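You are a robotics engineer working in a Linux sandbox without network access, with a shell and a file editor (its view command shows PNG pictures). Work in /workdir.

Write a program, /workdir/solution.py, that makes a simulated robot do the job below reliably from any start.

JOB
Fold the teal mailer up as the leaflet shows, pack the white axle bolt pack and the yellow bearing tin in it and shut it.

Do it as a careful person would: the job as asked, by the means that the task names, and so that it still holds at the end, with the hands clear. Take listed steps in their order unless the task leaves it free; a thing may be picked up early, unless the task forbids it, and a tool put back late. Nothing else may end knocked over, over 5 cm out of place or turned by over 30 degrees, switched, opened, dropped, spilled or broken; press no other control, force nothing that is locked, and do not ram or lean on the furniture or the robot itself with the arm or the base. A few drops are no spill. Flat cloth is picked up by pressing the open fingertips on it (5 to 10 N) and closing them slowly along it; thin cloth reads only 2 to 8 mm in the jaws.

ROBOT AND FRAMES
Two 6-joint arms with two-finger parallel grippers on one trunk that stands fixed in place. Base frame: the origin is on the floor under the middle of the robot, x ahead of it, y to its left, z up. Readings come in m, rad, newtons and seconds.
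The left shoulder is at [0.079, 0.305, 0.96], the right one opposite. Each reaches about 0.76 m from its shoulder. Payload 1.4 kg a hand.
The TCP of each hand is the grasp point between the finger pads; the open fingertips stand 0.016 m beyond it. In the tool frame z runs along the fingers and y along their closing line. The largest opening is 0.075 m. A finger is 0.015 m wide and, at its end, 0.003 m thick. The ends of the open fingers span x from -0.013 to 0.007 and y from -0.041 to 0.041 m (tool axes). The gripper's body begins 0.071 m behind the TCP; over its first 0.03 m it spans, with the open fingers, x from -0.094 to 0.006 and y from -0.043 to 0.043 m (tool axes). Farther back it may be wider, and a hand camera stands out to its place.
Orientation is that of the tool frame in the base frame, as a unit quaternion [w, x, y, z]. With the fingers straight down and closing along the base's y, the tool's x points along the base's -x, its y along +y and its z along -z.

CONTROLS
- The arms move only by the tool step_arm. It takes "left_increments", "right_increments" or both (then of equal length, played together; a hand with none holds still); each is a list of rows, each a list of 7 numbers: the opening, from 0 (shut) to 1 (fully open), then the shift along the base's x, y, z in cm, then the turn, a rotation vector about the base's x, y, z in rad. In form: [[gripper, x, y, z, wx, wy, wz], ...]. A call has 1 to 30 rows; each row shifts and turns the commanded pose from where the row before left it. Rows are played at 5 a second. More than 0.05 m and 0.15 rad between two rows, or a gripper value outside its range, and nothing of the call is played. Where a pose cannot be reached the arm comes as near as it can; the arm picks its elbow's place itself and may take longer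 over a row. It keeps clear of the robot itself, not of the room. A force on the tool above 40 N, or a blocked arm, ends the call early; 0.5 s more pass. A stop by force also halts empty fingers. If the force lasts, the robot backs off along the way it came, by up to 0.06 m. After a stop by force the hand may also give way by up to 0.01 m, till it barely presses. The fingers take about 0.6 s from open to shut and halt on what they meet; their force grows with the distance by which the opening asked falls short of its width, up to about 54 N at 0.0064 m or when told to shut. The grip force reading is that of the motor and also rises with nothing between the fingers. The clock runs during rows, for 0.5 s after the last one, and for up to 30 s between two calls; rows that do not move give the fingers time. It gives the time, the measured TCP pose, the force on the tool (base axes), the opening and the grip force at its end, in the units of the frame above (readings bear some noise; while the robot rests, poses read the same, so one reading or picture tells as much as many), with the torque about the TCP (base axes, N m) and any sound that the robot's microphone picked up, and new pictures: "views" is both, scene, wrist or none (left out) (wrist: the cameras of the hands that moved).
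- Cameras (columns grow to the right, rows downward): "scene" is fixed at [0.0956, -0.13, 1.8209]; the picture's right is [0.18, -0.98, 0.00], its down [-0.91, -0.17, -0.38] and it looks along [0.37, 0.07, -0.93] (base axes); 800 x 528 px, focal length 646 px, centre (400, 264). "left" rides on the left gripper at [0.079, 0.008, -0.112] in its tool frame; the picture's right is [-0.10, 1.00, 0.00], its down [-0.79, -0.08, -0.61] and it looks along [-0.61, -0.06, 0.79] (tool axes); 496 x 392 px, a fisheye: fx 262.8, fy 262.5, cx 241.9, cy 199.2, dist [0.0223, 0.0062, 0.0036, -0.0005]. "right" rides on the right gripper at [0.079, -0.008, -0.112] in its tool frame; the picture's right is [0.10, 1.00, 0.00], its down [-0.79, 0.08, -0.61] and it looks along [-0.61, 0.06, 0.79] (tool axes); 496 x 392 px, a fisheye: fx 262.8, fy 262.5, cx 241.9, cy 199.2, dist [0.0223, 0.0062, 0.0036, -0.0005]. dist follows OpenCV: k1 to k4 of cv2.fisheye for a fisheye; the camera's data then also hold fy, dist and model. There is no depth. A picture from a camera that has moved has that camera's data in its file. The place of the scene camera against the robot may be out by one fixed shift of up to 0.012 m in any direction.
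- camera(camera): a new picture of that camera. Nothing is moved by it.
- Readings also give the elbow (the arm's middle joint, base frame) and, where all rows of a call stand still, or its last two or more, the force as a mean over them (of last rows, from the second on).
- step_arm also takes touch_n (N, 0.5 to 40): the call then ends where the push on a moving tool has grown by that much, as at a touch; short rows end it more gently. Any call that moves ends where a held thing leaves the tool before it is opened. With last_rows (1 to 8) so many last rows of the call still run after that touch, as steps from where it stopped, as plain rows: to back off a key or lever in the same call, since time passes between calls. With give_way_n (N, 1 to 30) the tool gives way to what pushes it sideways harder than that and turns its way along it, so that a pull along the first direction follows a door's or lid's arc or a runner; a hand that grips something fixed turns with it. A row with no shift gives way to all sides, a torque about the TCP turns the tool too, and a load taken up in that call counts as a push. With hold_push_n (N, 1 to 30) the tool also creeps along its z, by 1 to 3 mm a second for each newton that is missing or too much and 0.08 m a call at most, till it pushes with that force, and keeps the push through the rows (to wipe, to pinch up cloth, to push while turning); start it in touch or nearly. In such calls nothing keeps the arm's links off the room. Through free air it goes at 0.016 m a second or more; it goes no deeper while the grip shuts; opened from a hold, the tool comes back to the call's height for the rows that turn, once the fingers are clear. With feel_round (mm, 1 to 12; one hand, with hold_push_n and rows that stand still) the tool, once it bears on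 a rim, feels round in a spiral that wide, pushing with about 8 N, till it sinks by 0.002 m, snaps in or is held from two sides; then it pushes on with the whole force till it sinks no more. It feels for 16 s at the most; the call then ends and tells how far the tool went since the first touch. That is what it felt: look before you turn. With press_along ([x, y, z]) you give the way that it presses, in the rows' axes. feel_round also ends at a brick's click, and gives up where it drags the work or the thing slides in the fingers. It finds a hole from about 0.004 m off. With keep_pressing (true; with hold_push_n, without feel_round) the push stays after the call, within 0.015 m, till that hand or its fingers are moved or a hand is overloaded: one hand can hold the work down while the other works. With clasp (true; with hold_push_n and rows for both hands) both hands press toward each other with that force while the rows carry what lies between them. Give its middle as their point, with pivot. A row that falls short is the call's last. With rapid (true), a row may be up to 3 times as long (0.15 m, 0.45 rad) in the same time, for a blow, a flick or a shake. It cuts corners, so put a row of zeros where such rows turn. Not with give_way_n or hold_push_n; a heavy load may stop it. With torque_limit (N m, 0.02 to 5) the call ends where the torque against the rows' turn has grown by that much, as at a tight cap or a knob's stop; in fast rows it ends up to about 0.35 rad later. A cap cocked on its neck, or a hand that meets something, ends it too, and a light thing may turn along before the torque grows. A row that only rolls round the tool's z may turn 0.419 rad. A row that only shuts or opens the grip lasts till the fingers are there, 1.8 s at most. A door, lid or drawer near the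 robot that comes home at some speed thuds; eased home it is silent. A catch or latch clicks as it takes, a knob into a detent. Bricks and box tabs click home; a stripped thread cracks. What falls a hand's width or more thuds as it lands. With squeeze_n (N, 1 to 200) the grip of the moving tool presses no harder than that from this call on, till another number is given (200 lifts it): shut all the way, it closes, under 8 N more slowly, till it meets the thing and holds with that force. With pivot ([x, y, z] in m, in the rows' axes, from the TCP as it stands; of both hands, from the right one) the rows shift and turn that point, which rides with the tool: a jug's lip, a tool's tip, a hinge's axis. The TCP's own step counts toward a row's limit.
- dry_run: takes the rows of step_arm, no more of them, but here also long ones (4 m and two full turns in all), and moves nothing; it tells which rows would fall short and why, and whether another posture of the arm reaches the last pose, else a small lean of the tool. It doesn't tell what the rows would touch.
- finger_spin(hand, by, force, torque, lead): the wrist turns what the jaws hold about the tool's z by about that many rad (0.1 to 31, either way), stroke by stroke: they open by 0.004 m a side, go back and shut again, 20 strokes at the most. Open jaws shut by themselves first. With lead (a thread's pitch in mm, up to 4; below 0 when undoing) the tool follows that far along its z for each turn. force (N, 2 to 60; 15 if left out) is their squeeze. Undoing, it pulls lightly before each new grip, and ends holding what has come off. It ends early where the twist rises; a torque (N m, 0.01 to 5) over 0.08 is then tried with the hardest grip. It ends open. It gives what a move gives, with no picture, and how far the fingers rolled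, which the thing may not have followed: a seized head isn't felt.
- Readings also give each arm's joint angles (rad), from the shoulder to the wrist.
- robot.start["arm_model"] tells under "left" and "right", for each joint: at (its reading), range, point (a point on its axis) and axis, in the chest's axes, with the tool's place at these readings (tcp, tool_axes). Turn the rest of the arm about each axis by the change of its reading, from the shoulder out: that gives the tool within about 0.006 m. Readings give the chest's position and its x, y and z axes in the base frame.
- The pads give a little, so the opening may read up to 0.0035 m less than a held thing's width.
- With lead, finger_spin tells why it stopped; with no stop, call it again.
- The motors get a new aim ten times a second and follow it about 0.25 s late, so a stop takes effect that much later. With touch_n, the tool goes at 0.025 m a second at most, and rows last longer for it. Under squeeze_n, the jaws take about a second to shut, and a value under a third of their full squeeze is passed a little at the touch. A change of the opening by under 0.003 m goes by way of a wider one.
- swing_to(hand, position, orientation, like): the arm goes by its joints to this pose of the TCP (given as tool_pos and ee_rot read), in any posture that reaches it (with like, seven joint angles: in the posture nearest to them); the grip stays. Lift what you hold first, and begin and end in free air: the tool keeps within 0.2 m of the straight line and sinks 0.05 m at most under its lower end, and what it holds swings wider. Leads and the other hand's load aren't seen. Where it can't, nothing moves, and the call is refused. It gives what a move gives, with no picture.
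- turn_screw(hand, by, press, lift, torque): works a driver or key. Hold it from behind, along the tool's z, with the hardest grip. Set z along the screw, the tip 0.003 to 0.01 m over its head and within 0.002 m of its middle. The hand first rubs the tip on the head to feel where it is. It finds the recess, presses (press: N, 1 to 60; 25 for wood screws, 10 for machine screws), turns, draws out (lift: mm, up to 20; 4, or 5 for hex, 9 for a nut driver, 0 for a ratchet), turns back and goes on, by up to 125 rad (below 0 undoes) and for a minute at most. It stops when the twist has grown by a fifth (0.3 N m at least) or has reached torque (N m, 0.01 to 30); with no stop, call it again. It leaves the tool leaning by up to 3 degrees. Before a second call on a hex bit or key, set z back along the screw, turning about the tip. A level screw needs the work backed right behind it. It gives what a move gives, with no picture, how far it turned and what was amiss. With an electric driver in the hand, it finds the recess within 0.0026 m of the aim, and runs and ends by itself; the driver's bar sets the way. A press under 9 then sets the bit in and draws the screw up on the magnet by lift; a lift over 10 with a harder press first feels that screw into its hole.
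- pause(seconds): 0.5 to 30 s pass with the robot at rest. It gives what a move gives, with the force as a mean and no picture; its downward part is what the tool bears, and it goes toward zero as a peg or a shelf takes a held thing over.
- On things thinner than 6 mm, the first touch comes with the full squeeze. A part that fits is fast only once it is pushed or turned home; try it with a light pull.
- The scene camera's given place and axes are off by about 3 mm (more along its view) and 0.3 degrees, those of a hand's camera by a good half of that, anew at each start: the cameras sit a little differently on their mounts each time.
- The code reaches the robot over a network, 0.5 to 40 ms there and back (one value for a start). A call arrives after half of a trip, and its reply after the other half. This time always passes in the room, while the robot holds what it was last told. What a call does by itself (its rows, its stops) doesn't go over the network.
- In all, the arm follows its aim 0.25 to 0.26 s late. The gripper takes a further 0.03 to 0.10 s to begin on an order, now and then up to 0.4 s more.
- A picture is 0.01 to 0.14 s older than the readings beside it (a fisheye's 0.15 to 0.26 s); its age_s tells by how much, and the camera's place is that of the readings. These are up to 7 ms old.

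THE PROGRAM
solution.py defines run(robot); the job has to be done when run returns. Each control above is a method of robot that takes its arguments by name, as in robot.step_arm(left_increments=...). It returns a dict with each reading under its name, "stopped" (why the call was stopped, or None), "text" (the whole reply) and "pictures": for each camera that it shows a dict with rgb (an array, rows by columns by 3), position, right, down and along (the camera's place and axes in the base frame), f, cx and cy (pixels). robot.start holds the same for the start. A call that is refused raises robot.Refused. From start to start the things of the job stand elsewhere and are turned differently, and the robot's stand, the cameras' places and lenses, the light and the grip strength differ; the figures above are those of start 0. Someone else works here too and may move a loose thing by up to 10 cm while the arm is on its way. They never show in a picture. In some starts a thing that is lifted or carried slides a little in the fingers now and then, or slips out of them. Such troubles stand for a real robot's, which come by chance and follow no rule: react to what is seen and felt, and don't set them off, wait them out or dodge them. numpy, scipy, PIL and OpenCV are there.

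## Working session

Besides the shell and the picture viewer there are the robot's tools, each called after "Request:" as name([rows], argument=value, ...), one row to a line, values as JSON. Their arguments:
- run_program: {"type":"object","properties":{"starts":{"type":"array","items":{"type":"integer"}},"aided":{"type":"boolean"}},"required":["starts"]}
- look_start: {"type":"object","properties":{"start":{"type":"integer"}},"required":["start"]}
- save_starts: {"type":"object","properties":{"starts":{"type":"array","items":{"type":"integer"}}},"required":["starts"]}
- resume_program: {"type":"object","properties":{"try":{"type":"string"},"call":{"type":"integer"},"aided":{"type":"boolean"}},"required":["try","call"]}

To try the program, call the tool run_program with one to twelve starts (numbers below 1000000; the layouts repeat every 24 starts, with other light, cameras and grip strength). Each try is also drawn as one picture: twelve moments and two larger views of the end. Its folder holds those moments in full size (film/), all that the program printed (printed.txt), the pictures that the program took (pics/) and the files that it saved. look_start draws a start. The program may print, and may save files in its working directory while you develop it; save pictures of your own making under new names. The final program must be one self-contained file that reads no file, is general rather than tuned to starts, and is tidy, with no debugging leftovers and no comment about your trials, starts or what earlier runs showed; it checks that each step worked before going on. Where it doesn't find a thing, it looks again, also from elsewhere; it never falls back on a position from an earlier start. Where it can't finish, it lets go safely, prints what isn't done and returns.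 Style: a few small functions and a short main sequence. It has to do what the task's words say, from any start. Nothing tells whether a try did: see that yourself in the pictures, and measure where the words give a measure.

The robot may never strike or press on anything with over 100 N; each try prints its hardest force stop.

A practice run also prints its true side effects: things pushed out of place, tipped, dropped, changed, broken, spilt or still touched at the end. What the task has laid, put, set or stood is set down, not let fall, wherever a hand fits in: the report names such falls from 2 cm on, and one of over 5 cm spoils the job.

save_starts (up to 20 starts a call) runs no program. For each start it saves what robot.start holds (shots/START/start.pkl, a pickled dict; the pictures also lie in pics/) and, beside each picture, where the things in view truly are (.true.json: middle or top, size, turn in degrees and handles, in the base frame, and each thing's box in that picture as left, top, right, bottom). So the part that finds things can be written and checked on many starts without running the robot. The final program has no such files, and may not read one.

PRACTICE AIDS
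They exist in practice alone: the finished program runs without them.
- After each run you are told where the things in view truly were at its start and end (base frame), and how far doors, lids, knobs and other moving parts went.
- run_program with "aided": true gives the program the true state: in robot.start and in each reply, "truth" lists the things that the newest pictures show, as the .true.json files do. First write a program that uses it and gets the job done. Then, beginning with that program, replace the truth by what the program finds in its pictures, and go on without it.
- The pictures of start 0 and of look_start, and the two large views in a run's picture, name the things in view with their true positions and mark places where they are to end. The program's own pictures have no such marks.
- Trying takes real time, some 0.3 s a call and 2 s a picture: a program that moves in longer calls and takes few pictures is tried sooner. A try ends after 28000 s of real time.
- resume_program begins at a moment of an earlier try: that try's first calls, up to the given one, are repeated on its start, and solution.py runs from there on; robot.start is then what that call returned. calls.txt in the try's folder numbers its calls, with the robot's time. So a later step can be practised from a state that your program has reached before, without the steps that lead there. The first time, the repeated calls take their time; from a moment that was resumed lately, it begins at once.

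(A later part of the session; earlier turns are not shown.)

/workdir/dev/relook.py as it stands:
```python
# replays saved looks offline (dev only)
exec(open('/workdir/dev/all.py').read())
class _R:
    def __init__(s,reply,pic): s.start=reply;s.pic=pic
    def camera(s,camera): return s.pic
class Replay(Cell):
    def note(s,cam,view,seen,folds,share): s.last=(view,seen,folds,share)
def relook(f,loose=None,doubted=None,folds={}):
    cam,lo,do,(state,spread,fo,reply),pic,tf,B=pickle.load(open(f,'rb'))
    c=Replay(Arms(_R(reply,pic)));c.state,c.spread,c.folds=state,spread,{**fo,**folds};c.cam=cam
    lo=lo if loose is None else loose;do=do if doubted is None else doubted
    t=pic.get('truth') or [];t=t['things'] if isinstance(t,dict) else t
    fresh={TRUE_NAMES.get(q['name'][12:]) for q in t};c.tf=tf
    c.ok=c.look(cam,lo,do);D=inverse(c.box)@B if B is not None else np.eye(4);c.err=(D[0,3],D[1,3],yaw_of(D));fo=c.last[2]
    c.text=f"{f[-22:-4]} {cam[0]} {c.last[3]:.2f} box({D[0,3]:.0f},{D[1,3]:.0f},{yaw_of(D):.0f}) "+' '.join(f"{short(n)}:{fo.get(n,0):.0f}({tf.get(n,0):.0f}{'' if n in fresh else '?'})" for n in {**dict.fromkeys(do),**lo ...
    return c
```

```bash
cd /workdir && cat dev/full.py dev/lab.py dev/t2.py dev/t.py dev/x.sh dev/lg.sh; grep packed runs/063_*/log.txt | cut -c1-260
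```

```text
def run(robot):
    steps=[s[1:] for s in STEPS]
    k=int(robot.start['pictures']['scene']['rgb'].sum())
    Lab.spoiled=('w',) if k%3==0 else ()
    Lab.botching=(0,52,60,0,60,73,56)[k%7]
    log('spoiled',Lab.spoiled,Lab.botching)
    lab(robot,steps)
# practice helpers (dev only)
import pickle,os,glob,time as _time
TRUE_NAMES={'front wall':'front','back wall':'back','lid':'lid','tuck flap':'tuck'}
for _s in SIDE:
    TRUE_NAMES.update({f'{_s} front ear':f'{_s} front ear',f'{_s} back ear':f'{_s} back ear',f'{_s} lid wing':f'{_s} wing',f'{_s} outer wall':f'{_s} outer',f'{_s} wall top':f'{_s} top',f'{_s} inner wall':f'{_s} inner'})
class Spy:
    """wraps the robot: logs replies and truth, keeps state for resuming"""
    def __init__(s,r): s.r=r;s.start=r.start;s.Refused=r.Refused;s.log=[];s.folds={};s.B=None;s.tilt=0;s.things={};s.states={};s.fresh=set();s.eat(r.start)
    def eat(s,r):
        t=r.get('truth') or []
        if isinstance(t,dict): t=t['things']
        if t: s.fresh=set()
        for q in t:
            s.things[q['name']]=q;n=TRUE_NAMES.get(q['name'][12:])
            if n and 'now' in q: s.folds[n]=q['now'];s.fresh.add(n)
            if q['name']=='teal mailer': s.B=on_table(1000*q['centre'][0],1000*q['centre'][1],q['yaw']);s.tilt=q['tilt'];s.z=q['centre'][2];s.fresh.add('floor')
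    def __getattr__(s,n):
        f=getattr(s.r,n)
        def g(**k):
            r=f(**k);s.eat(r);s.log.append(n);s.last=r
            if n!='dry_run':
                x=[l for l in r['text'].split('\n') if l and not l.startswith(('left_','right_','chest','time','Pictures','picture','stops so far')) and 'joints allow' not in l]
                if (x and n!='camera') or r['stopped']: log('  |',len(s.log),(r['stopped'] or ' | '.join(x))[:130])
            return r
        return g
import copy
class LabArms(Arms):
    def push(self, hand):
        """The force (N) that the fingertips exert, from how far the joints have given way."""
        T = self.tool(hand)
        aimed, reached = joints(hand, self.aim[hand]), joints(hand, T)
        if aimed is None or reached is None:
            return np.zeros(3)
        tip = apply(T, (0, 0, TIP))
        levers = np.array([np.cross(axis, tip - origin) / 1000 for axis, origin in joint_axes(hand, T)])
        signs = SIDE[hand] ** np.array([1, 0, 0, 0, 1, 1])
        return np.linalg.lstsq(levers, JOINT_STIFFNESS * (aimed[0] - reached[0]) * signs, rcond=None)[0]
    def move(s,ways,step=35,**o):
        for h,w in ways.items():
            for T,_ in w:
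                if T is not None and joint_room(h,T)<0: log('LIMIT',h,T[:3,3].round(),round(joint_room(h,T),2))
        ok=super().move(ways,step,**o);s.lab.snap();return ok
    def wait(s,t): super().wait(t);s.lab.snap()
def log(*a): print(*a,file=open('log.txt','a'))
class Lab(Cell):
    cams=True
    def __init__(s,robot):
        s.spy=Spy(robot);a=LabArms(s.spy);a.lab=s;super().__init__(a);s.keep={};s.n=0;s.base=0
        if robot.start['time']>0:
            k=s.key();best=None
            for f in sorted(glob.glob('/workdir/runs/*/states.pkl'))[::-1][:80]:
                try: S=pickle.load(open(f,'rb'))
                except Exception: continue
                for q,st in S.items():
                    d=.1*abs(q[0]-k[0])+500*(abs(np.subtract(q[1],k[1])).max()+abs(np.subtract(q[2],k[2])).max())
                    if len(st)==10 and(best is None or d<best[0]): best=(d,f,st)
                if best and best[0]<.15: break
            if best[0]>2.5: raise SystemError(f'NO STATE {k} {best[:2]}')
            a.aim,a.opening,s.keep,s.spy.folds,s.spy.B,s.state,s.spread,s.folds,s.edge,s.load=best[2];s.load=s.load and (s.load[0],Stop(*s.load[1]));s.base=s.keep['calls'];log('resumed',s.base)
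    def key(s): r=s.arms.reply;return (round(r['time'],1),tuple(np.round(r['right_tool_pos'],3)),tuple(np.round(r['left_tool_pos'],3)))
    def snap(s):
        s.keep['calls']=s.base+len(s.spy.log)
        s.spy.states[s.key()]=copy.deepcopy((s.arms.aim,s.arms.opening,s.keep,s.spy.folds,s.spy.B,s.state,s.spread,s.folds,s.edge,s.load and (s.load[0],tuple(s.load[1]))))
    def save(s): pickle.dump(s.spy.states,open('states.pkl','wb'))
    def note(s,cam,view,seen,folds,share):
        s.n=s.base+len(s.spy.log);cv2.imwrite(f'fit{s.n:03d}.jpg',overlay(view,seen,folds,f'{s.n} {share:.2f}'));s._last=(seen,folds,share)
    spoiled=();botching=0;_b=0
    def botch(s):
        if not s.botching: return False
        a,s.botching,s._b=s.botching,0,1
        s.go({'right':lowering(s,*[q for q in (62,) if q<a],a)},step=16);s.arms.wait(8)
        h=s.here('right',JAW);s.go({'right':[h,h,h,withdrawn(h,110,JAW),withdrawn(h,110,JAW).moved(shift(80,0,0))]},step=15)
        s.folds.update(lid=90,tuck=90);log('BOTCHED',a);return True
    def botched(s): b,s._b=s._b,0;return b
    def spoil(s,item,inside): return inside.moved(shift(0,-13,0)) if item.name[0] in s.spoiled else inside
    def truth(s,item):
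        q=s.spy.things.get(item.name);return q and (apply(inverse(s.spy.B),1000*np.array(q['centre']))[:2].round().tolist(),round(wrap(q['yaw']-yaw_of(s.spy.B),180)))
    def err(s):
        sp=s.spy
        if sp.B is None or 'floor' not in sp.fresh: return ''
        D=inverse(s.box)@sp.B;return f" box({D[0,3]:.0f},{D[1,3]:.0f},{yaw_of(D):.0f}"+(f",t{sp.tilt},z{sp.z*1000-741:.0f})" if sp.tilt else ')')
    def look(s,cam,loose={},doubted=()):
        b0=s.box;pre=copy.deepcopy((s.state,s.spread,s.folds,{q:v for q,v in s.arms.reply.items() if q!='pictures'}))
        q=super().look(cam,loose,doubted);D=inverse(b0)@s.box;sp=s.spy
        if loose or doubted or not q: pickle.dump((cam,loose,doubted,pre,sp.last,dict(sp.folds),sp.B),open(f'look{s.n:03d}.pkl','wb'))
        log(f'  look{s.n} {cam[0]} {s._last[2]:.2f}{"" if q else " FAIL"} moved({D[0,3]:.0f},{D[1,3]:.0f},{yaw_of(D):.0f}){s.err()}',' '.join(f"{short(n)}:{s._last[1].get(n,0):.0f}({sp.folds.get(n,0):.0f}{'' if n in sp.fresh else '?'})" for n in {**dict.fromkeys(doubted),**loose}));s.snap();return q
    def track(s,cam,loose={},doubted=()):
        if 'truth' not in s.spy.start or not s.folds: return super().track(cam,loose,doubted)
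        st=s.state.copy(),s.spread.copy()
        try: super().track(cam,loose,doubted)
        except Trouble:
            s.state,s.spread=st;B=s.spy.B;s.moved(1,1,(B[0,3],B[1,3],yaw_of(B)));s.folds.update({n:v for n,v in s.spy.folds.items() if n in s.spy.fresh});log('  RESCUED')
    def say(s,tag='',hands=HANDS,names=None,finger=0,cam=None):
        if cam and s.cams and 'truth' in s.spy.start: s.spy.camera(camera=cam)
        sp=s.spy;Bi=inverse(s.box);r=s.arms.reply;s.snap();t=f"#{s.base+len(sp.log)} t{r['time']:.0f} {tag}:"
        for h in hands: t+=f" {h[0]}{apply(Bi@s.tool(h),[0,finger*s.arms.width(h)/2,TIP]).round().astype(int).tolist()} w{s.arms.width(h):.0f} F{(-Bi[:3,:3]@r[h+'_force']).round().astype(int).tolist()}"
        if cam and s.cams: t+=s.err()+' '+' '.join(f"{short(n)}{'=' if n in sp.fresh else '~'}{sp.folds[n]:.0f}" for n in names or sp.folds if n in sp.folds and(names or abs(sp.folds[n])>1.5))
        log(t.replace(', ',','))
def short(n): return ''.join(w[0] for w in n.split()) if ' ' in n else n
def lab(robot,steps,cams=True):
    import traceback
    c=Lab(robot);c.cams=cams
    try:
        for st in steps:
            f,*a=st if isinstance(st,tuple) else (st,)
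            log(f'== {f.__name__}',*[getattr(x,'name',x) for x in a],'from call',c.base+len(c.spy.log),'place',c.place.round());f(c,*a);c.snap();c.save()
        print('done',c.base+len(c.spy.log))
    except Exception as e:
        log(traceback.format_exc()[-600:]);print('FAILED in',f.__name__,repr(e)[:100])
    c.save()
def probe(c,tag,panel,finger,hand='right',names=('lid','tuck','back')):
    """where a fingertip truly is in a panel's frame, by the hand's camera"""
    st=c.state.copy(),c.spread.copy(),dict(c.folds)
    c.spy.camera(camera=hand);sp=c.spy;c.folds.update({n:sp.folds[n] for n in names if n in sp.fresh});c.moved(1,.5,(sp.B[0,3],sp.B[1,3],yaw_of(sp.B)))
    pt=lambda: apply(inverse(c.box@panel_poses(c.folds)[panel])@c.tool(hand),(6,finger*c.arms.width(hand)/2,TIP)).round().astype(int).tolist()
    a=pt();c.spread[PART[hand],PART[hand]]+=np.diag([.3,.3,.3,1,1,1,4,4,4,0,0,0])**2
    q=Cell.look(c,hand,{n:.5 for n in names})
    log(f"#{c.base+len(sp.log)} {tag}: believed {a} seen {pt()} {c._last[2]:.2f} w{c.arms.width(hand):.0f} push {(inverse(c.box)[:3,:3]@c.arms.push(hand)).round(1)}",' '.join(f"{n}={sp.folds[n]:.0f}" for n in names))
    c.state,c.spread,c.folds=st
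exec(open('/workdir/dev/t.py').read().replace("__name__=='__main__'","0"))
Fake.botch=Fake.botched=lambda s:0
for x,y,yaw,lid in eval(sys.argv[1]):
    print('--',x,y,yaw,lid)
    c=Fake(x,y,yaw,{**TRAY,'left wing':91,'right wing':91,'lid':lid,'tuck':65 if lid>5 else 54},quiet=True)
    stand_by(c);pinch_corner(c);tuck_in(c);press_lid(c);stand_by(c)
exec(open('/workdir/dev/all.py').read());exec(open('/workdir/dev/fake.py').read())
TRAY={'front':88,'back':90,**{f'{s} {n}':v for s in SIDE for n,v in (('front ear',90),('back ear',90),('outer',90),('top',82),('inner',98))}}
_t=turning
def turning(panel,grip,angle,lid=0):
    st=_t(panel,grip,angle,lid);f={panel:angle,'lid':lid};_REC[st.pose.round(3).tobytes()]=f;_REC[st.mirrored().pose.round(3).tobytes()]={n.replace('right','left'):v for n,v in f.items()};return st
_c=curling
def curling(a,*k):
    st=_c(a,*k);_REC[st.pose.round(3).tobytes()]={'right wing':a};_REC[st.mirrored().pose.round(3).tobytes()]={'left wing':a};return st
_k=fork
def fork(lid,tuck,*a,**k):
    st=_k(lid,tuck,*a,**k);_REC[st.pose.round(3).tobytes()]={'lid':max(lid,0),'tuck':max(tuck,52)};return st
_b=behind_lid
def behind_lid(a,*k):
    st=_b(a,*k);_REC[st.pose.round(3).tobytes()]={'back':a-6,'lid':8*(a>80)};return st
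def whole(edge):
    c=Fake(max(426,edge+108),-15,-92,quiet=True);c.edge=edge;c.bench=max(398,edge+100)
    _s=seat_tabs
    def st(cell,h,g): _s(cell,h,g);cell.arms.clicks+=2
    globals()['seat_tabs']=st
    pry_front(c);push_front(c,True);c.go({"left": sided("left", BESIDE), "right": [prying(5, JAW, JAW).raised(50)]});push_front(c,False);c.go({"left": sided("left", BESIDE), "right": [prying(5, JAW, JAW).raised(70)]});stand_by(c);fold_back(c);build_side(c,'right');build_side(c,'left');c.folds['lid']=0;fold_flaps(c);shut(c);globals()['seat_tabs']=_s
    return c
if __name__=='__main__': whole(int(sys.argv[1]))
#!/bin/bash
# build an experiment: solution.py = all + given file
cd /workdir; (echo "exec(open('/workdir/dev/all.py').read())"; cat "$@") > solution.py; python3 -c "compile(open('solution.py').read(),'s','exec')"
#!/bin/bash
# dev/lg.sh run start from-pattern [to-pattern]
sed -n "/$3/,/${4:-ZZZZ}/p" /workdir/runs/$1_start$2/log.txt | grep -v "^ *File\|^    \|Traceback\|^r/src\|^$" | sed 's/ w[0-9]* F/F/g; s/moved(-*[01],-*[01],-*[01]) //; s/(the readings are.*//; s/-0\([,)]\)/0\1/g' | cut -c1-${W:-160}
runs/063_start57/log.txt:#257 t501 packed [36. 10. 92.] ([37.0,5.0],-89): r[37,9,125] w59 F[0,0,1]
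runs/063_start57/log.txt:#276 t527 packed [-34.  10.  90.] ([-36.0,7.0],-25): l[-37,6,119] w70 F[0,-1,1]
runs/063_start58/log.txt:#309 t582 packed [31. -9. 91.] ([30.0,-7.0],-88): r[530,-154,210] w75 F[2,1,1]
runs/063_start58/log.txt:#316 t598 packed [37.  9. 91.] ([35.0,2.0],-89): r[32,7,116] w59 F[0,0,1]
runs/063_start58/log.txt:#335 t623 packed [-35.   8.  89.] ([-34.0,3.0],52): l[-39,5,127] w70 F[1,0,1]
runs/063_start59/log.txt:#290 t562 packed [38.  8. 91.] ([35.0,-0.0],-89): r[39,5,122] w59 F[0,0,2]
runs/063_start59/log.txt:#309 t588 packed [-42.   7.  89.] ([-41.0,3.0],45): l[-40,4,123] w70 F[1,0,2]
runs/063_start60/log.txt:#260 t502 packed [37. 11. 92.] ([35.0,6.0],-90): r[37,2,124] w59 F[0,0,1]
runs/063_start60/log.txt:#279 t528 packed [-33.  11.  90.] ([-35.0,6.0],69): l[-34,7,120] w70 F[0,0,0]
runs/063_start61/log.txt:#261 t495 packed [34.  1. 91.] ([35.0,-6.0],-90): r[38,-6,122] w59 F[0,0,1]
runs/063_start61/log.txt:#267 t504 packed [34.  3. 91.] ([35.0,-5.0],-90): r[38,6,121] w59 F[1,1,2]
runs/063_start61/log.txt:#286 t530 packed [-41.   7.  89.] ([-37.0,4.0],87): l[-40,6,119] w70 F[1,0,0]
runs/063_start62/log.txt:#301 t584 packed [30. 15. 91.] ([32.0,6.0],-90): r[35,6,123] w59 F[-1,0,0]
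runs/063_start62/log.txt:#320 t609 packed [-44.  11.  89.] ([-41.0,7.0],-38): l[-41,9,120] w70 F[0,0,1]
runs/063_start63/log.txt:#283 t540 packed [34.  3. 91.] ([34.0,-3.0],-90): r[38,-9,120] w59 F[0,0,0]
runs/063_start63/log.txt:#302 t566 packed [-37.   6.  93.] ([-37.0,3.0],-9): l[-36,9,126] w70 F[-1,1,0]
runs/063_start64/log.txt:#270 t514 packed [33. 14. 91.] ([35.0,6.0],-90): r[34,4,122] w59 F[-1,0,1]
runs/063_start64/log.txt:#289 t540 packed [-34.  12.  93.] ([-36.0,6.0],49): l[-38,7,120] w70 F[1,-1,1]
runs/063_start66/log.txt:#279 t544 packed [37.  2. 90.] ([37.0,-2.0],-89): r[38,-2,121] w59 F[0,1,1]
runs/063_start66/log.txt:#285 t553 packed [35.  6. 90.] ([35.0,-1.0],-90): r[37,9,123] w59 F[-1,0,1]
runs/063_start66/log.txt:#304 t579 packed [-43.   8.  94.] ([-40.0,1.0],33): l[-40,9,122] w70 F[0,0,0]
runs/063_start76/log.txt:#268 t509 packed [38. 17. 92.] ([38.0,9.0],-89): r[41,5,121] w59 F[-1,-1,0]
runs/063_start76/log.txt:#287 t535 packed [-34.   8.  90.] ([-36.0,4.0],59): l[-35,9,126] w70 F[1,0,1]
runs/063_start99/log.txt:#299 t565 packed [37. 12. 91.] ([36.0,7.0],-89): r[39,6,124] w59 F[-1,0,1]
runs/063_start99/log.txt:#318 t590 packed [-37.   6.  89.] ([-37.0,2.0],22): l[-39,11,123] w70 F[0,0,0]
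```

```bash
cd /workdir && for s in 56 58 60; do echo "--- $s"; grep -n -i -B6 -A3 "force" runs/063_start$s/log.txt | cut -c1-200 | head -50; done
```

```text
--- 56
92-#272 t504 held: r[62,46,37] w0 F[-1,2,0] box(2,4,0) back=69 rbe=147
93-  look275 r 0.88 moved(0,0,-0) box(2,4,0) rbe:91(87) back:72(71)
94-#279 t517 ears: l[-42,-63,33] w2 F[4,3,-20] r[198,3,84] w0 F[0,-1,3] box(2,4,0) rw=9 rbe=86 rfe=97 lid~2 back=88 front=86 lbe=-13 lfe=-4
95-#283 t524 down: l[-60,-69,32] w2 F[9,2,-26] r[200,-16,20] w0 F[-5,0,1] box(-17,-3,2) ro=6 rt=5 ri=4 rfe=97 rbe=86 back=86 front=88
96-#285 t529 up: r[67,-30,87] w62 F[-1,0,-2] box(-17,-2,1) ro=0 rt=-0 ri=-0 rfe=97 rbe=86 back=85 front=88
97-#287 t536 rolled: r[84,-27,27] w24 F[-1,2,0] box(-16,-2,1) ro=0 rt=-0 ri=-0 rfe=78 rbe=86 back=85 front=88
98:  | 288 stopped in row 2 (left hand): the force on the tool passed its limit at 40 N (the readings are from after the stop); the commanded
99-#288 t536 seat -8: r[82,-21,31] w3 F[-4,0,-3]
100-#290 t538 seat -16: r[84,-20,28] w6 F[-8,2,-11] box(-15,1,3,t1,z2) ro=0 rt=-0 ri=-0
101-#291 t541 seat 4: r[83,-18,29] w2 F[7,0,-4]
--- 58
33-  look86 l 0.94 moved(0,-0,-0) box(-0,-1,0) 
34-  look87 r 0.93 moved(0,0,0) box(-0,-1,0) 
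35-  look88 s 0.96 moved(0,0,-0) box(-0,-1,0) 
36-== fold_front from call 88 place [422. -18. -90.]
37-  look91 r 0.89 moved(0,-0,0) box(-0,-1,0) front:4(0)
38-#93 t130 pressed: r[38,-45,4] w75 F[1,-3,-20]
39:  | 94 stopped in row 10 (right hand): the force on the tool passed its limit at 40 N (the readings are from after the stop); the command
40-#94 t132 shut: r[40,-66,4] w49 F[1,-1,-1]
41-#95 t132 rocked: r[40,-66,4] w49 F[1,-1,-1] box(-0,-1,0) front=0
42-  look99 r 0.88 moved(0,2,-0) box(-1,-0,0) front:-1(0)
43-#101 t140 pressed: r[35,-53,1] w75 F[0,0,-22]
44:  | 102 stopped in row 3 (right hand): the force on the tool passed its limit at 40 N (the readings are from after the stop); the commande
45-#102 t141 shut: r[37,-53,4] w70 F[0,0,0]
46-#103 t141 rocked: r[37,-53,4] w70 F[0,0,0] box(-1,-1,0) front=0
47-  look107 r 0.87 moved(0,0,0) box(-1,-1,0) front:3(0)
--- 60
142-#404 t764 end: box(11,-39,5) li=87 lt=92 lbe~90 lo=90 lw=92 lfe=90 back~91 lid=9 front~87 tuck=74 rbe~90 rfe=90 ro=90 rt=92 ri=87 rw=91
143-  look405 r 0.33 FAIL moved(0,0,0) box(11,-39,5) lid:31(9) front:87(87)
144-  look407 r 0.70 moved(7,1,-4) box(2,-9,-0) lid:16(9) front:86(87)
145-  look408 r 0.71 moved(0,-0,-0) box(2,-9,-0) lid:16(9) tuck:65(74)
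146-  look411 r 0.00 FAIL moved(0,0,-0) box(-38,-14,-5) front:86(87)
147-  look413 r 0.86 moved(-4,2,-0) box(4,-1,-0) front:87(87)
148:  | 414 stopped in row 4 (right hand): the force on the tool passed its limit at 40 N (the readings are from after the stop); the commande
149-  look419 r 0.76 moved(-31,-6,-8) box(2,0,-0) front:87(85)
150-  look425 r 0.65 moved(1,-1,-1) box(-3,-1,1) front:88(87)
151-  look426 s 0.85 moved(-0,-0,-0) box(-2,-1,1) back:91(91) lid:14(10)
```

```bash
cd /workdir && cat dev/fake.py | head -80; cat dev/ed.py; for s in 59 60 76; do echo "--- $s"; W=170 dev/lg.sh 063 $s "== shut" | head -60; done
```

```text
# offline run of the job's motions: joint room and clearances (dev only)
import sys
_REC={}
def _wrap(f):
    def g(panel,folds,*a,**k):
        st=f(panel,folds,*a,**k);_REC[st.pose.round(3).tobytes()]=dict(folds);_REC[st.mirrored().pose.round(3).tobytes()]={n.replace('right','left'):v for n,v in folds.items()};return st
    return g
pushing=_wrap(pushing);scooping=_wrap(scooping)
class FakeArms:
    def __init__(s): s.opening={h:75 for h in HANDS};s.clicks=0
    def wait(s,t): pass
    def push(s,h): return np.zeros(3)
    def width(s,h): return max(2.2,s.opening[h])
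class Fake:
    def __init__(s,x=430,y=0,yaw=-90,folds={},lim=8,quiet=False):
        s.place=np.array([x,y,yaw],float);s.bench=x;s.edge=x-100;s.folds=dict(folds);s.now=dict(folds);s.arms=FakeArms();s.lim=lim;s.quiet=quiet;s.frames=[];s._f=dict(folds)
        s.T={h:s.box@at((SIDE[h]*200,-30,150),attitude(90-90*SIDE[h],20,-90)).pose for h in HANDS}
    @property
    def box(s): return on_table(*s.place)
    def tool(s,h): return s.T[h]
    def tip(s,h,f=None): return Stop(inverse(s.box if f is None else f)@s.T[h]).tip
    def here(s,h,o=0,f=None): return Stop(inverse(s.box if f is None else f)@s.T[h],o)
    def look(s,*a,**k): return 1
    def insist(s,st,*a): return {h:np.zeros(3) for h in st}
    def check(s,*a,**k): return True
    def moved(s,a,b,p=None):
        if p is not None: s.place=np.array(p,float)
    def track(s,*a,**k): pass
    def angle(s,c,n,*a): return s.folds.get(n,0)
    def fly(s,w,frame=None): s.go(w,frame=frame)
    def say(s,*a,**k): pass
    def grip(s,h,o,**k): s.arms.opening[h]=o
    def go(s,ways,step=35,frame=None,**o):
        F=s.box if frame is None else frame;worst={}
        for n,v in s.folds.items():
            if s._f.get(n)!=v: s.now[n]=v
        s._f=dict(s.folds)
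        def note(k,d,i):
            if k not in worst or d<worst[k][0]: worst[k]=(d,i)
        for i in range(max(map(len,ways.values()))):
            st={h:w[i].moved(F) for h,w in ways.items() if i<len(w)};rec=[_REC.get(w[i].pose.round(3).tobytes()) for h,w in ways.items() if i<len(w)]
            f0=dict(s.now)
            for r in rec:
                if r: s.now.update(r)
            n=max(1,min(8,int(max(max(np.linalg.norm(d[:3])/15,np.linalg.norm(d[3:])/10) for d in [difference(q.pose,s.T[h]) for h,q in st.items()]))))
            for h,q in st.items():
                s.arms.opening[h]=q.opening if q.opening is not None else s.arms.opening[h]
                note(h[0]+' room',100*joint_room(h,straining(h,q.pose,q.force,apply(q.pose,q.point))),i)
            for t in np.arange(1,n+1)/n:
                T={h:between(s.T[h],st[h].pose,t) if h in st else s.T[h] for h in HANDS};f={k:f0.get(k,0)+t*(v-f0.get(k,0)) for k,v in s.now.items()};PP=panel_poses(f);Wd={}
                for h in HANDS:
                    pts,names=hand_points(s.arms.opening[h]);w=apply(T[h],pts);sp=arm_spheres(h,T[h]);Wd[h]=(w,sp)
                    if h not in st and not any(rec): continue
                    note(h[0]+' room',100*joint_room(h,T[h]),i)
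                    far=np.array([m[0]!='f' or m[2] not in'01' for m in names]);j=np.argmin(np.where(far,w[:,2],9e9));note(f'{h[0]} table',w[j,2]-TABLE,f'{i}{names[j]}')
                    for m,(_,_,_,O) in PANELS.items():
                        Ti=inverse(F@PP[m]);q=apply(Ti,w);near=abs(q[:,2])<s.lim+2
                        if near.any():
                            d=poly_dist(q[near],O);j=np.argmin(d)
                            if m!='floor' or far[near][j]: note(f'{h[0]} {m}',d[j],f'{i}{names[near][j]}')
                        if len(sp): note(f'{h[0]} {m}',poly_dist(apply(Ti,sp),O).min()-38,f'{i}arm')
                from scipy.spatial import cKDTree as K
                (a,sa),(b,sb)=Wd.values();d=K(a).query(b)[0].min()
                if len(sa) and len(sb): d=min(d,K(sa).query(b)[0].min()-38,K(sb).query(a)[0].min()-38,K(sa).query(sb)[0].min()-76)
                note('hands',d,i)
            for h,q in st.items(): s.T[h]=q.pose
            s.frames.append((F,dict(s.now),{h:(s.T[h],s.arms.opening[h]) for h in HANDS}))
        fr=sys._getframe(1);fr=fr.f_back if fr.f_code.co_name in('press_down','lift_off','both') else fr
        t=' '.join(f'[{k} {d:.0f} @{i}]' for k,(d,i) in worst.items() if d<(30 if k=='hands' else 15 if 'room' in k else s.lim))
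        t=' '.join(f'[{k} {d:.0f} @{i}]' for k,(d,i) in worst.items() if d<(30 if k=='hands' else 15 if 'room' in k else s.lim) and not(s.quiet and str(i)[-3:] in("f-0","f+0")and d>-1.9))
        if t or not s.quiet: print(f'{fr.f_code.co_name}:{fr.f_lineno} ({len(s.frames)-1})',t)
        return True
    def show(s,idx,**k): cv2.imwrite('/tmp/v.png',np.hstack([draw(*s.frames[i],**k) for i in idx]))
def sub(p,*pairs):
    p='/workdir/src/'+p if '/' not in p else p;s=open(p).read()
    for a,b in zip(pairs[::2],pairs[1::2]):
        assert a in s,(p,a);s=s.replace(a,b)
    open(p,'w').write(s)
def cut(p,a,b,new):
    p='/workdir/src/'+p if '/' not in p else p;s=open(p).read();i=s.index(a);j=s.index(b,i) if b else len(s)
    open(p,'w').write(s[:i]+new+s[j:])
--- 59
== shut from call 404 place [ 398.   39. -116.]
#407 t776 pressed: r[32,11,166]F[-2,3,-2] box(2,-1,0) tuck=108 lid=8
#410 t780 pinched [  0. -10.   7.]: r[31,13,162]F[0,-1,-2]
  look412 l 0.90 moved(3,-3,-1) box(-2,-2,0) tuck:118(120) lid:10(7)
  look415 l 0.90 box(-1,-2,-1) lid:46(41) tuck:118(121)
BOTCHED 56
#421 t805 end: box(2,-6,-3) li=87 lt=92 lo=90 lbe~90 lfe~90 front=88 lw=86 rfe~90 back~91 lid=29 ro=90 rt=92 ri=87 tuck=70 rbe=90 rw=91
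  look422 r 0.79 moved(-1,-2,-5) box(3,-4,2) lid:30(29) front:87(88)
  look423 r 0.88 box(3,-4,2) lid:31(29) tuck:65(70)
#426 t817 pressed: r[36,-26,121]F[5,0,0] box(0,16,8) tuck=100 lid=39
  | 429 stopped in row 8 (right hand): the held thing left the tool; the commanded pose is now the measured one
  | 430 stopped in row 2 (right hand): the held thing left the tool; the commanded pose is now the measured one
#431 t823 pinched [  0. -19.  13.]: r[32,-23,126]F[1,-2,-2]
  look433 l 0.33 FAIL box(-4,-28,1) tuck:34(129) lid:38(9)
#437 t833 end: box(-4,-27,1) li=87 lt=92 lo=90 lbe~90 lfe=90 front=88 lw=86 rfe~90 back~91 lid=14 ro=90 rt=92 ri=87 tuck=74 rbe~90 rw=91
  look438 r 0.58 moved(-7,0,0) box(3,-27,1) lid:36(14) front:86(88)
  look439 r 0.75 moved(-1,-22,-1) box(4,-6,2) lid:36(14) tuck:65(74)
#442 t845 pressed: r[31,-30,114]F[3,1,-1] box(0,-4,4) tuck=105 lid=25
#445 t850 pinched [  0. -21.  15.]: r[31,-30,125]F[-1,-1,-4]
  look447 l 0.74 moved(-4,-28,-1) box(-3,-3,0) tuck:22(92) lid:43(8)
#451 t860 end: box(-3,-3,0) li=87 lt=92 lo=90 lbe~90 lfe=90 front=88 lw=86 rfe~90 back~91 lid=14 ro=90 rt=92 ri=87 tuck=73 rbe~90 rw=91
  look452 r 0.90 moved(-7,0,0) box(3,-3,0) lid:16(14) front:88(88)
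  look453 r 0.89 box(4,-3,0) lid:15(14) tuck:65(73)
  look456 r 0.91 moved(-35,-3,-4) box(3,1,0) front:89(88)
  look462 r 0.89 moved(-24,4,-1) box(-4,-2,0) front:88(88)
  look463 s 0.92 box(-3,-1,0) back:92(91) lid:16(17)
  look466 l 0.71 box(-3,-2,0) lw:84(85) lid:15(15)
  look469 l 0.89 box(-3,-2,0) lid:14(15)
  look476 l 0.16 FAIL box(36,-2,7) front:88(88)
  look478 l 0.88 moved(2,-2,0) box(-2,0,0) front:89(88)
  look484 l 0.22 FAIL box(49,11,-1,t2,z2) front:88(89)
  look485 s 0.89 moved(1,9,1) box(48,2,-2,t2,z2) back:93(91) lid:15(16)
  look488 r 0.05 FAIL box(48,3,-2) rw:24(90) lid:14(15)
  look490 r 0.67 moved(-1,4,0) box(2,-5,0) rw:95(90) lid:17(15)
  look493 r 0.73 box(1,-3,0) lid:16(15)
  look496 r 0.50 FAIL box(1,-3,0) tuck:32(74) lid:16(15)
  look498 r 0.48 FAIL box(-4,-2,0) tuck:31(74) lid:15(15)
  look499 s 0.88 moved(-2,-2,0) box(-1,0,0) tuck:-14(74) lid:13(15)
  look502 r 0.89 moved(-1,2,0) box(0,-2,0) lid:13(15)
LIMIT right [417. -98. 913.] -0.0
#507 t951 turned: l[-77,-68,54]F[0,1,-17] r[55,46,184]F[-1,1,-3] box(0,-2,0) tuck=95 lid=15 back=91
#509 t956 free: l[-77,-69,54]F[0,1,-16] r[170,-41,199]F[1,0,1] box(0,-2,0) tuck=74 lid=17 back=91
  look512 r 0.74 box(0,-3,0) tuck:77(74) lid:15(17)
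  look515 r 0.87 box(0,-3,0) lid:15(17)
  look519 l 0.20 FAIL box(50,9,0) front:87(86)
  look524 r 0.86 moved(43,13,-3) box(2,-2,0) back:92(91) lid:16(17) tuck:77(74)
#527 t984 pressed: r[34,-9,145]F[2,-1,-2] box(3,8,2) tuck=109 lid=27
#530 t988 pinched [  0. -10.  13.]: r[35,-12,144]F[0,-2,-2]
  look532 l 0.93 moved(3,14,4) box(-1,-3,0) tuck:109(107) lid:28(31)
  look535 l 0.90 box(0,-3,0) lid:47(50) tuck:112(113)
#537 t998 in: r[30,-57,59]F[-2,0,-4] box(0,-3,0) tuck=113 lid=74 back=91 front=86 lw=88 rw=90
#539 t1000 upright: r[32,-16,76]F[0,0,-2] box(1,-7,-1) tuck=96 lid=81 back=91 front=85 lw=89 rw=90
#541 t1018 home: r[34,-17,63]F[-3,2,-10]
#544 t1022 shut: r[147,-49,198]F[3,-1,-1] box(2,-8,-1) lid=91 tuck=89
#547 t1025 end: box(2,-8,-1) li=87 lt=93 lo=90 lbe~90 lfe=90 front=85 lw=89 rfe=90 back~91 lid=91 ro=90 rt=94 ri=86 tuck=89 rbe~90 rw=90
  look548 r 0.90 moved(0,-3,-1) box(2,-4,0) lid:85(91) front:87(85)
--- 60
== shut from call 374 place [ 397.   40. -115.]
#377 t712 pressed: r[34,5,168]F[-3,6,-2] box(2,-1,-1) tuck=102 lid=9
#378 t714 pinched [0. 0. 0.]: r[32,6,164]F[2,-4,-1]
  look380 l 0.81 moved(3,-5,-1) box(-1,-2,0) tuck:113(117) lid:9(6)
  | 381 stopped in row 4 (right hand): the held thing left the tool; the commanded pose is now the measured one
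  look384 l 0.88 moved(-1,-3,0) box(0,-1,-1) lid:45(43) tuck:116(118)
BOTCHED 52
#390 t740 end: box(3,-7,-4) li~87 lt=92 lbe~90 lo=90 lw=92 lfe~90 back=91 lid=27 front=87 tuck=67 rbe=90 rfe~90 ro=90 rt=92 ri=87 rw=91
  look391 r 0.91 moved(1,-3,-5) box(3,-4,1) lid:26(27) front:87(87)
  look392 r 0.91 box(2,-3,2) lid:27(27) tuck:65(67)
#395 t750 pressed: r[35,-24,127]F[1,1,-1] box(2,17,7) tuck=97 lid=38
#398 t755 pinched [  0. -12.  15.]: r[34,-26,132]F[4,0,-1]
  look400 l 0.44 FAIL box(1,-37,1,t2,z3) tuck:44(120) lid:32(5)
#404 t764 end: box(11,-39,5) li=87 lt=92 lbe~90 lo=90 lw=92 lfe=90 back~91 lid=9 front~87 tuck=74 rbe~90 rfe=90 ro=90 rt=92 ri=87 rw=91
  look405 r 0.33 FAIL box(11,-39,5) lid:31(9) front:87(87)
  look407 r 0.70 moved(7,1,-4) box(2,-9,0) lid:16(9) front:86(87)
  look408 r 0.71 box(2,-9,0) lid:16(9) tuck:65(74)
  look411 r 0.00 FAIL box(-38,-14,-5) front:86(87)
  look413 r 0.86 moved(-4,2,0) box(4,-1,0) front:87(87)
  | 414 stopped in row 4 (right hand): the force on the tool passed its limit at 40 N 
  look419 r 0.76 moved(-31,-6,-8) box(2,0,0) front:87(85)
  look425 r 0.65 box(-3,-1,1) front:88(87)
  look426 s 0.85 box(-2,-1,1) back:91(91) lid:14(10)
  look429 l 0.74 box(-1,-1,1) lw:94(92) lid:14(10)
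  look432 l 0.82 box(-1,-1,0) lid:13(10)
  look439 l 0.92 moved(12,-1,1) box(-1,1,-1) front:89(87)
  look445 l 0.83 moved(-4,0,0) box(3,2,0) front:89(88)
  look446 s 0.94 box(3,2,0) back:91(91) lid:11(11)
  look449 r 0.64 box(2,2,0) rw:94(91) lid:12(11)
  look452 r 0.89 box(2,1,0) lid:11(11)
  look455 r 0.86 box(2,1,0) tuck:63(68) lid:11(11)
  look458 r 0.89 box(2,0,0) lid:11(11)
  look462 l 0.91 moved(1,-3,0) box(2,-1,-1,t1,z1) front:90(88)
  look467 r 0.92 box(2,-1,-1) back:91(91?) lid:10(11) tuck:63(68)
#470 t851 pressed: r[34,-4,153]F[4,-2,-4] box(2,-1,-1) tuck=114 lid=22
#473 t855 pinched [ 0. -3. 15.]: r[33,-8,153]F[1,-2,-1]
  look475 l 0.86 moved(4,2,0) box(-2,-1,-1) tuck:113(113) lid:22(23)
  look478 l 0.87 moved(-2,-1,0) box(0,0,-1) lid:48(50) tuck:112(112)
#480 t864 in: r[30,-53,62]F[-6,2,-7] box(0,0,-1) tuck=111 lid=73 back=91 front=88 lw=92 rw=91
#482 t867 upright: r[33,-14,73]F[-4,-1,-3] box(1,-6,0) tuck=94 lid=83 back=91 front=85 lw=92 rw=91
#484 t884 home: r[35,-16,64]F[-3,1,-10]
#487 t888 shut: r[149,-51,199]F[3,-1,-2] box(1,-7,0) lid=91 tuck=89
#490 t891 end: box(1,-7,0) li=87 lt=92 lbe~90 lo=90 lw=92 lfe~90 back=91 lid=91 front=85 tuck=89 rbe~90 rfe~90 ro=90 rt=92 ri=88 rw=91
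  look491 r 0.90 moved(-1,-5,-1) box(2,-2,1) lid:86(91) front:90(85?)
--- 76
== shut from call 382 place [ 399.   38. -116.]
#385 t721 pressed: r[33,8,165]F[0,1,-3] box(1,-4,0) tuck=108 lid=10
#386 t723 pinched [0. 0. 0.]: r[32,10,160]F[0,-2,-3]
  look388 l 0.84 moved(3,2,0) box(-2,-6,0) tuck:118(120) lid:12(9)
  look391 l 0.90 moved(-1,-2,0) box(-2,-4,0) lid:46(43) tuck:119(120)
BOTCHED 60
#397 t748 end: box(3,-9,-3) lfe~90 rfe~90 lo=90 lt=92 front=87 li~87 ro=90 rt=89 ri=90 lbe~90 rbe~90 back=91 lw=90 lid=34 tuck=70 rw=90
  look398 r 0.77 moved(2,-2,-6) box(1,-7,3) lid:33(34) front:86(87)
  look399 r 0.91 box(1,-7,3) lid:35(34) tuck:67(70)
#402 t760 pressed: r[36,-29,114]F[2,1,-1] box(-2,14,10) tuck=93 lid=38
  | 405 stopped in row 6 (right hand): the held thing left the tool; the commanded pose is now the measured one
  | 406 stopped in row 2 (right hand): the held thing left the tool; the commanded pose is now the measured one
#407 t766 pinched [  0. -19.  12.]: r[30,-26,125]F[-3,-1,-2]
  look409 l 0.73 moved(0,-13,1) box(-4,-9,-1) tuck:25(129) lid:42(18)
#413 t775 end: box(-1,-7,2) lfe=90 rfe=90 lo=90 lt=92 front~87 li=87 ro=90 rt=89 ri=90 lbe~90 rbe~90 back~91 lw=90 lid=24 tuck=66 rw=90
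  look414 r 0.87 moved(-2,0,2) box(1,-7,1) lid:23(24) front:87(87)
  look415 r 0.87 box(1,-7,1) lid:23(24) tuck:65(66)
#418 t786 pressed: r[36,-19,132]F[2,-1,-1] box(-2,14,10) tuck=94 lid=40
#422 t791 end: box(-2,15,10) lfe=90 rfe~90 lo=90 lt=92 front=87 li=87 ro=90 rt=89 ri=90 lbe~90 rbe~90 back=91 lw=89 lid=31 tuck=76 rw=90
  look423 r 0.79 moved(-4,19,9) box(1,-5,0) lid:32(31) front:88(87)
  look424 r 0.80 box(1,-5,0) lid:32(31) tuck:65(76)
#427 t804 pressed: r[34,-28,121]F[2,-1,-1] box(-1,12,5) tuck=100 lid=39
#430 t808 pinched [  0. -15.   9.]: r[27,-23,131]F[1,-1,-3]
  look432 l 0.39 FAIL box(-4,-34,0) tuck:25(120) lid:39(6)
#436 t818 end: box(-3,-22,4) lfe=90 rfe~90 lo=90 lt=92 front=87 li=87 ro=90 rt=89 ri=90 lbe~90 rbe~90 back=91 lw=89 lid=19 tuck=76 rw=90
  look437 r 0.91 moved(-4,-16,3) box(1,-6,1) lid:18(19) front:88(87)
  look438 r 0.90 box(1,-6,1) lid:18(19) tuck:65(76)
  look441 r 0.91 moved(-35,-2,-5) box(-1,-3,1) front:90(87)
  look447 r 0.14 FAIL box(-62,11,1) front:88(89)
  look448 s 0.80 moved(-1,8,0) box(-61,4,1) back:90(91) lid:18(17)
  look451 l 0.08 FAIL box(-61,5,0) lw:22(86) lid:17(16)
  look453 l 0.28 FAIL box(-61,5,0) lw:22(86) lid:17(16)
  look454 s 0.86 moved(-5,3,0) box(-56,2,0) lw:-8(86) lid:19(16)
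  look457 l 0.46 FAIL box(-56,2,0) lid:19(16)
#461 t855 turned: l[-152,37,138]F[14,0,-3] r[40,-56,61]F[-4,2,-19] box(-40,15,-6,t2,z4) lw=90 lid=39 back~91 tuck=77
#465 t874 curled: l[-52,51,138]F[1,1,0] box(-46,7,0) lw=90 lid=23 back=91 tuck=76
  look469 l 0.09 FAIL box(-47,8,0) lw:22(90) lid:19(20)
  look471 l 0.36 FAIL box(-47,8,0) lw:31(90) lid:21(20)
  look472 s 0.84 moved(0,5,-1) box(-47,2,0) lw:8(90) lid:20(20)
  look475 l 0.77 moved(-42,6,0) box(-5,-3,0) lid:20(16)
#479 t902 turned: l[-109,35,131]F[7,1,0] r[80,-66,61]F[-2,2,-19] box(-1,3,-4,t1,z2) lw=90 lid=14 back~91 tuck=91
#483 t921 curled: l[-60,53,138]F[6,2,-2] box(2,7,-6,t1,z2) lw=143 lid=5 back=91 tuck=78
  look487 l 0.71 box(-4,1,-3) lw:94(90) lid:17(15)
  look490 l 0.83 box(-3,0,-3) lid:17(15)
  look497 l 0.11 FAIL box(26,13,12) front:88(88)
  look499 l 0.74 moved(5,0,0) box(-6,1,0) front:89(88)
  look505 l 0.89 moved(35,13,1) box(2,-3,0,t1,z2) front:88(89)
  look506 s 0.93 box(1,-3,0,t1,z2) back:94(91) lid:19(21)
  look509 r 0.74 box(0,-5,0) rw:92(90) lid:16(17)
  look512 r 0.88 box(0,-5,0) lid:15(17)
  look515 r 0.72 moved(2,3,0) box(-2,-7,0) tuck:77(76) lid:16(17)
  look518 r 0.86 box(-2,-6,-1) lid:15(17)
  look522 l 0.91 moved(40,11,1) box(1,-6,-1) front:87(87)
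  look527 r 0.90 moved(10,5,0) box(-1,-5,1) back:92(91?) lid:14(15) tuck:77(72)
#530 t989 pressed: r[35,-10,147]F[2,-1,-2] box(-1,5,4) tuck=105 lid=28
#533 t994 pinched [ 0. -6. 15.]: r[35,-13,146]F[0,0,0]
  look535 l 0.83 moved(3,16,6) box(-4,-9,0) tuck:105(100) lid:30(33)
  look538 l 0.91 moved(-2,-3,0) box(-3,-5,0) lid:52(55) tuck:106(106)
#540 t1003 in: r[30,-57,62]F[-2,2,-7] box(-3,-4,0) tuck=109 lid=73 back=91 front=87 lw=89 rw=90
#542 t1006 upright: r[32,-17,75]F[-2,0,-3] box(0,-13,0) tuck=95 lid=81 back=91 front=85 lw=89 rw=90
```

```bash
cd /workdir && for r in 061 063; do for d in runs/${r}_start*; do grep -A1 "down: l.* r.*box" $d/log.txt | grep "down\|up" | sed 's/F\[[^]]*\]//g; s/ w[0-9]* / /g; s/^#[0-9]* t[0-9]* //; s/[rl][fb]e.*//' | tr '\n' ' ' | sed "s/^/${d#runs/}: /" | sed 's/down: l\[[^]]*\] *r\[[^]]*\]/D/g; s/up: [rl]/U/g' | cut -c1-260; echo; done; done
```

```text
061_start46: D  box(-18,-2,3) ro=5 rt=5 ri=4  U[57,-28,91]  box(-17,-2,3) ro=91 rt=34 ri=13  D  box(7,4,-1) lo=9 lt=8 li=7  U[-63,-29,93]  box(6,4,-1) lo=90 lt=36 li=13  

061_start47: D  box(-9,1,3) ro=6 rt=4 ri=4  U[61,-30,91]  box(-9,1,3) ro=90 rt=36 ri=13  D  box(9,3,-1) lo=10 lt=8 li=7  U[-62,-24,92]  box(9,3,-0) lo=90 lt=35 li=13  

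061_start48: D  box(-14,-2,2) ro=6 rt=4 ri=4  U[63,-28,95]  box(-13,-2,2) ro=90 rt=29 ri=13  D  box(6,1,-1) lo=11 lt=7 li=7  U[-60,-25,91]  box(5,1,-1) lo=90 lt=38 li=13  

061_start49: D  box(-16,-4,2) ro=7 rt=5 ri=4  U[61,-22,93]  box(-15,-4,2) ro=90 rt=31 ri=13  D  box(12,4,-2) lo=8 lt=6 li=5  U[-61,-28,92]  box(12,4,-2) lo=90 lt=30 li=13  

061_start50: D  box(-15,-6,2) ro=6 rt=5 ri=4  U[58,-31,90]  box(-15,-6,2) ro=91 rt=38 ri=13  D  box(11,-0,-1) lo=9 lt=7 li=7  U[-60,-29,93]  box(10,-0,-1) lo=90 lt=36 li=13  

061_start51: D  box(-15,-4,2) ro=6 rt=5 ri=4  U[60,-28,93]  box(-14,-4,2) ro=90 rt=33 ri=13  D  box(11,0,-2) lo=9 lt=8 li=7  U[-60,-25,94]  box(10,0,-2) lo=90 lt=33 li=13  

061_start52: D  box(-18,-4,2) ro=5 rt=4 ri=4  U[58,-28,94]  box(-17,-3,2) ro=90 rt=30 ri=13  D  box(9,-3,-1) lo=9 lt=8 li=7  U[-59,-26,94]  box(9,-3,-1) lo=90 lt=35 li=13  

061_start53: D  box(-16,-2,2) ro=6 rt=5 ri=4  U[56,-28,95]  box(-15,-3,2) ro=90 rt=35 ri=13  D  box(11,-0,-1) lo=10 lt=8 li=7  U[-60,-25,91]  box(10,1,-1) lo=90 lt=35 li=13  

061_start54: D  box(-15,-3,2) ro=6 rt=6 ri=5  U[61,-24,94]  box(-14,-3,2) ro=90 rt=32 ri=13  D  box(9,6,-1) lo=10 lt=7 li=6  U[-60,-30,91]  box(8,6,-1) lo=90 lt=36 li=13  

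061_start55: D  box(-9,1,1) ro=6 rt=4 ri=4  U[60,-28,91]  box(-9,1,1) ro=90 rt=35 ri=13  D  box(17,5,-1) lo=6 lt=6 li=5  U[-61,-25,95]  box(17,5,-1) lo=90 lt=29 li=13  

061_start65: D  box(-15,-0,2) ro=6 rt=5 ri=4  U[60,-28,96]  box(-15,-0,2) ro=91 rt=29 ri=13  D  box(12,-1,-2) lo=8 lt=7 li=6  U[-56,-27,92]  box(12,-1,-2) lo=90 lt=36 li=13  

061_start75: D  box(-19,-4,2) ro=6 rt=6 ri=6  U[58,-27,95]  box(-18,-4,2) ro=91 rt=28 ri=13  D  box(10,-3,-2) lo=8 lt=6 li=6  U[-60,-24,93]  box(10,-3,-2) lo=90 lt=35 li=13  

063_start56: D  box(-17,-3,2) ro=6 rt=5 ri=4  U[67,-30,87]  box(-17,-2,1) ro=0 rt=-0 ri=-0  

063_start57: D  box(-17,-3,3) ro=4 rt=4 ri=4  U[59,-23,96]  box(-16,-3,3) ro=91 rt=23 ri=13  D  box(13,3,-1) lo=7 lt=6 li=6  U[-61,-25,92]  box(12,3,-1) lo=90 lt=33 li=13  

063_start58: D  box(-14,-1,2) ro=7 rt=6 ri=5  U[56,-28,91]  box(-13,-1,2) ro=90 rt=37 ri=13  D  box(9,4,-1) lo=9 lt=7 li=7  U[-62,-26,95]  box(9,4,-1) lo=90 lt=31 li=13  

063_start59: D  box(-16,-3,2) ro=5 rt=4 ri=4  U[63,-27,95]  box(-16,-3,2) ro=90 rt=25 ri=13  D  box(14,5,-2) lo=6 lt=4 li=4  U[-64,-27,92]  box(14,5,-2) lo=90 lt=24 li=13  

063_start60: D  box(-16,2,2) ro=6 rt=5 ri=5  U[61,-27,93]  box(-16,2,2) ro=91 rt=28 ri=13  D  box(14,4,-1) lo=7 lt=6 li=5  U[-58,-27,91]  box(14,4,-1) lo=90 lt=32 li=13  

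063_start61: D  box(-14,-1,1) ro=6 rt=5 ri=5  U[60,-25,94]  box(-13,-1,1) ro=91 rt=30 ri=13  D  box(9,2,-2) lo=10 lt=6 li=6  U[-61,-27,90]  box(9,2,-2) lo=90 lt=39 li=13  

063_start62: D  box(-17,-2,2) ro=5 rt=4 ri=4  U[56,-26,92]  box(-17,-2,2) ro=90 rt=35 ri=13  D  box(6,2,-1) lo=9 lt=7 li=6  U[-64,-27,90]  box(6,3,-1) lo=90 lt=34 li=13  

063_start63: D  box(-17,0,2) ro=5 rt=4 ri=4  U[58,-30,94]  box(-16,0,2) ro=90 rt=33 ri=13  D  box(11,2,-2) lo=9 lt=8 li=7  U[-57,-26,98]  box(11,2,-2) lo=90 lt=31 li=14  

063_start64: D  box(-21,1,3) ro=5 rt=5 ri=5  U[57,-30,92]  box(-20,1,3) ro=90 rt=34 ri=13  D  box(6,-1,-1) lo=9 lt=7 li=7  U[-59,-25,91]  box(6,-1,-1) lo=90 lt=35 li=13  

063_start66: D  box(-12,-3,2) ro=6 rt=5 ri=5  U[61,-25,94]  box(-12,-3,2) ro=90 rt=28 ri=13  D  box(6,5,-1) lo=10 lt=6 li=5  U[-62,-26,93]  box(6,5,-1) lo=90 lt=37 li=13  

063_start76: D  box(-19,-2,2) ro=5 rt=4 ri=3  U[63,-27,91]  box(-18,-2,2) ro=90 rt=29 ri=13  D  box(11,1,-2) lo=8 lt=6 li=6  U[-60,-24,93]  box(10,1,-2) lo=90 lt=30 li=13  

063_start99: D  box(-16,-1,2) ro=6 rt=5 ri=4  U[63,-28,96]  box(-15,-1,2) ro=90 rt=30 ri=13  D  box(7,-0,-1) lo=10 lt=8 li=7  U[-59,-22,95]  box(6,-0,-1) lo=90 lt=36 li=13  
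```

View /workdir/runs/063_start59/fit433.jpg

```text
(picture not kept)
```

```bash
cd /workdir && ls runs/063_start56/pics | grep -i "28[0-9]" | head; grep "down: l\|up: r" runs/063_start57/log.txt | cut -c1-60; ls runs/063_start57/pics | tr '\n' ' ' | cut -c1-100; cat dev/eye.py | head -40
```

```text
280_scene.json
280_scene.png
285_scene.json
285_scene.png
286_right.json
286_right.png
289_left.json
289_left.png
#40 t56 down: l[-481,-44,11] w54 F[-1,3,-2]
#174 t343 down: l[-65,-68,29] w2 F[11,4,-26] r[201,-9,19] w0
#176 t348 up: r[59,-23,96] w62 F[-1,2,-3] box(-16,-3,3) ro=9
#223 t447 down: l[-199,-12,14] w0 F[4,-2,0] r[54,-62,33] w2 
#273 t524 down: l[-35,11,17] w54 F[1,2,-3]
000_left.json 000_left.png 000_right.json 000_right.png 000_scene.json 000_scene.png 003_scene.json 
exec(open('/workdir/dev/relook.py').read())
import sys
c=relook('/workdir/runs/063_start99/look450.pkl');view=c.last[0];seat=inverse(c.tool('right'))@view.camera
out=[]
for tip,A,op in eval(sys.argv[1]):
    st=at(tip,attitude(*A),op);rooms=[round(100*joint_room('right',on_table(*p)@st.pose)) for p in ((398,40,-116),(380,40,-122),(428,40,-116),(360,10,-107),(390,-12,-110))]
    T=c.box@st.pose;view.camera=T@seat;view.hidden[:]=0;hide_hand(view,'right',T,op,True);hide_hand(view,'left',c.tool('left'),36,False)
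    im=np.full(view.hidden.shape+(3,),255,np.uint8);im[view.hidden>0]=150;n=[]
    for lid,tuck,col in ((40,65,(255,0,0)),(80,95,(0,160,0)),(90,90,(0,0,255))):
        _,px,_,own,bey=visible_edges(view,c.box,{**c.folds,'lid':lid,'tuck':tuck});k=bey<0
        for p in px[k]: cv2.circle(im,tuple(np.int32(p)),1,col,-1)
        n.append(int((k&CARRIES[NAMES.index('lid'),own]).sum()))
    cv2.putText(im,f'{tip}{A}',(5,20),0,.55,(0,0,0));print(tip,A,rooms,n);out.append(im)
while len(out)%3: out.append(0*out[0])
cv2.imwrite('/tmp/m.png',np.vstack([np.hstack(out[i:i+3]) for i in range(0,len(out),3)]))
```

```bash
cd /workdir && ls runs/063_start56/pics | grep png | sort | awk -F_ '$1>215 && $1<300' | tr '\n' ' '; echo; grep -n "camera" runs/063_start56/calls.txt | tail -12 | cut -c1-80; grep -n "camera" runs/063_start57/calls.txt | awk '{print $1,$2,$3,$4}' | sed -n 45,62p | cut -c1-80;  ls runs/063_start57/pics | grep png | sort | awk -F_ '$1>150 && $1<200' | tr '\n' ' '
```

```text
218_right.png 225_right.png 231_right.png 232_right.png 240_right.png 245_right.png 250_left.png 257_left.png 262_right.png 268_scene.png 272_left.png 280_scene.png 285_scene.png 286_right.png 289_left.png 295_left.png 296_right.png 
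268:268 481.5 s camera
272:272 503.8 s camera
275:275 507.7 s camera
279:279 516.7 s camera
283:283 523.9 s camera
285:285 529.1 s camera
287:287 535.5 s camera
290:290 538.4 s camera
293:293 543.2 s camera
297:297 550.1 s camera
301:301 556.0 s camera
308:308 562.4 s camera
151:151 279.1 s camera
152:152 279.5 s camera
156:156 297.8 s camera
159:159 301.5 s camera
163:163 323.5 s camera
166:166 327.4 s camera
170:170 336.2 s camera
174:174 343.3 s camera
176:176 348.4 s camera
179:179 355.7 s camera
182:182 359.4 s camera
185:185 364.9 s camera
190:190 373.3 s camera
191:191 373.3 s camera
194:194 376.7 s camera
200:200 383.5 s camera
201:201 383.8 s camera
205:205 402.1 s camera
154_left.png 163_scene.png 168_scene.png 169_right.png 172_left.png 178_left.png 179_right.png 185_right.png 188_right.png 193_right.png 196_right.png 
```

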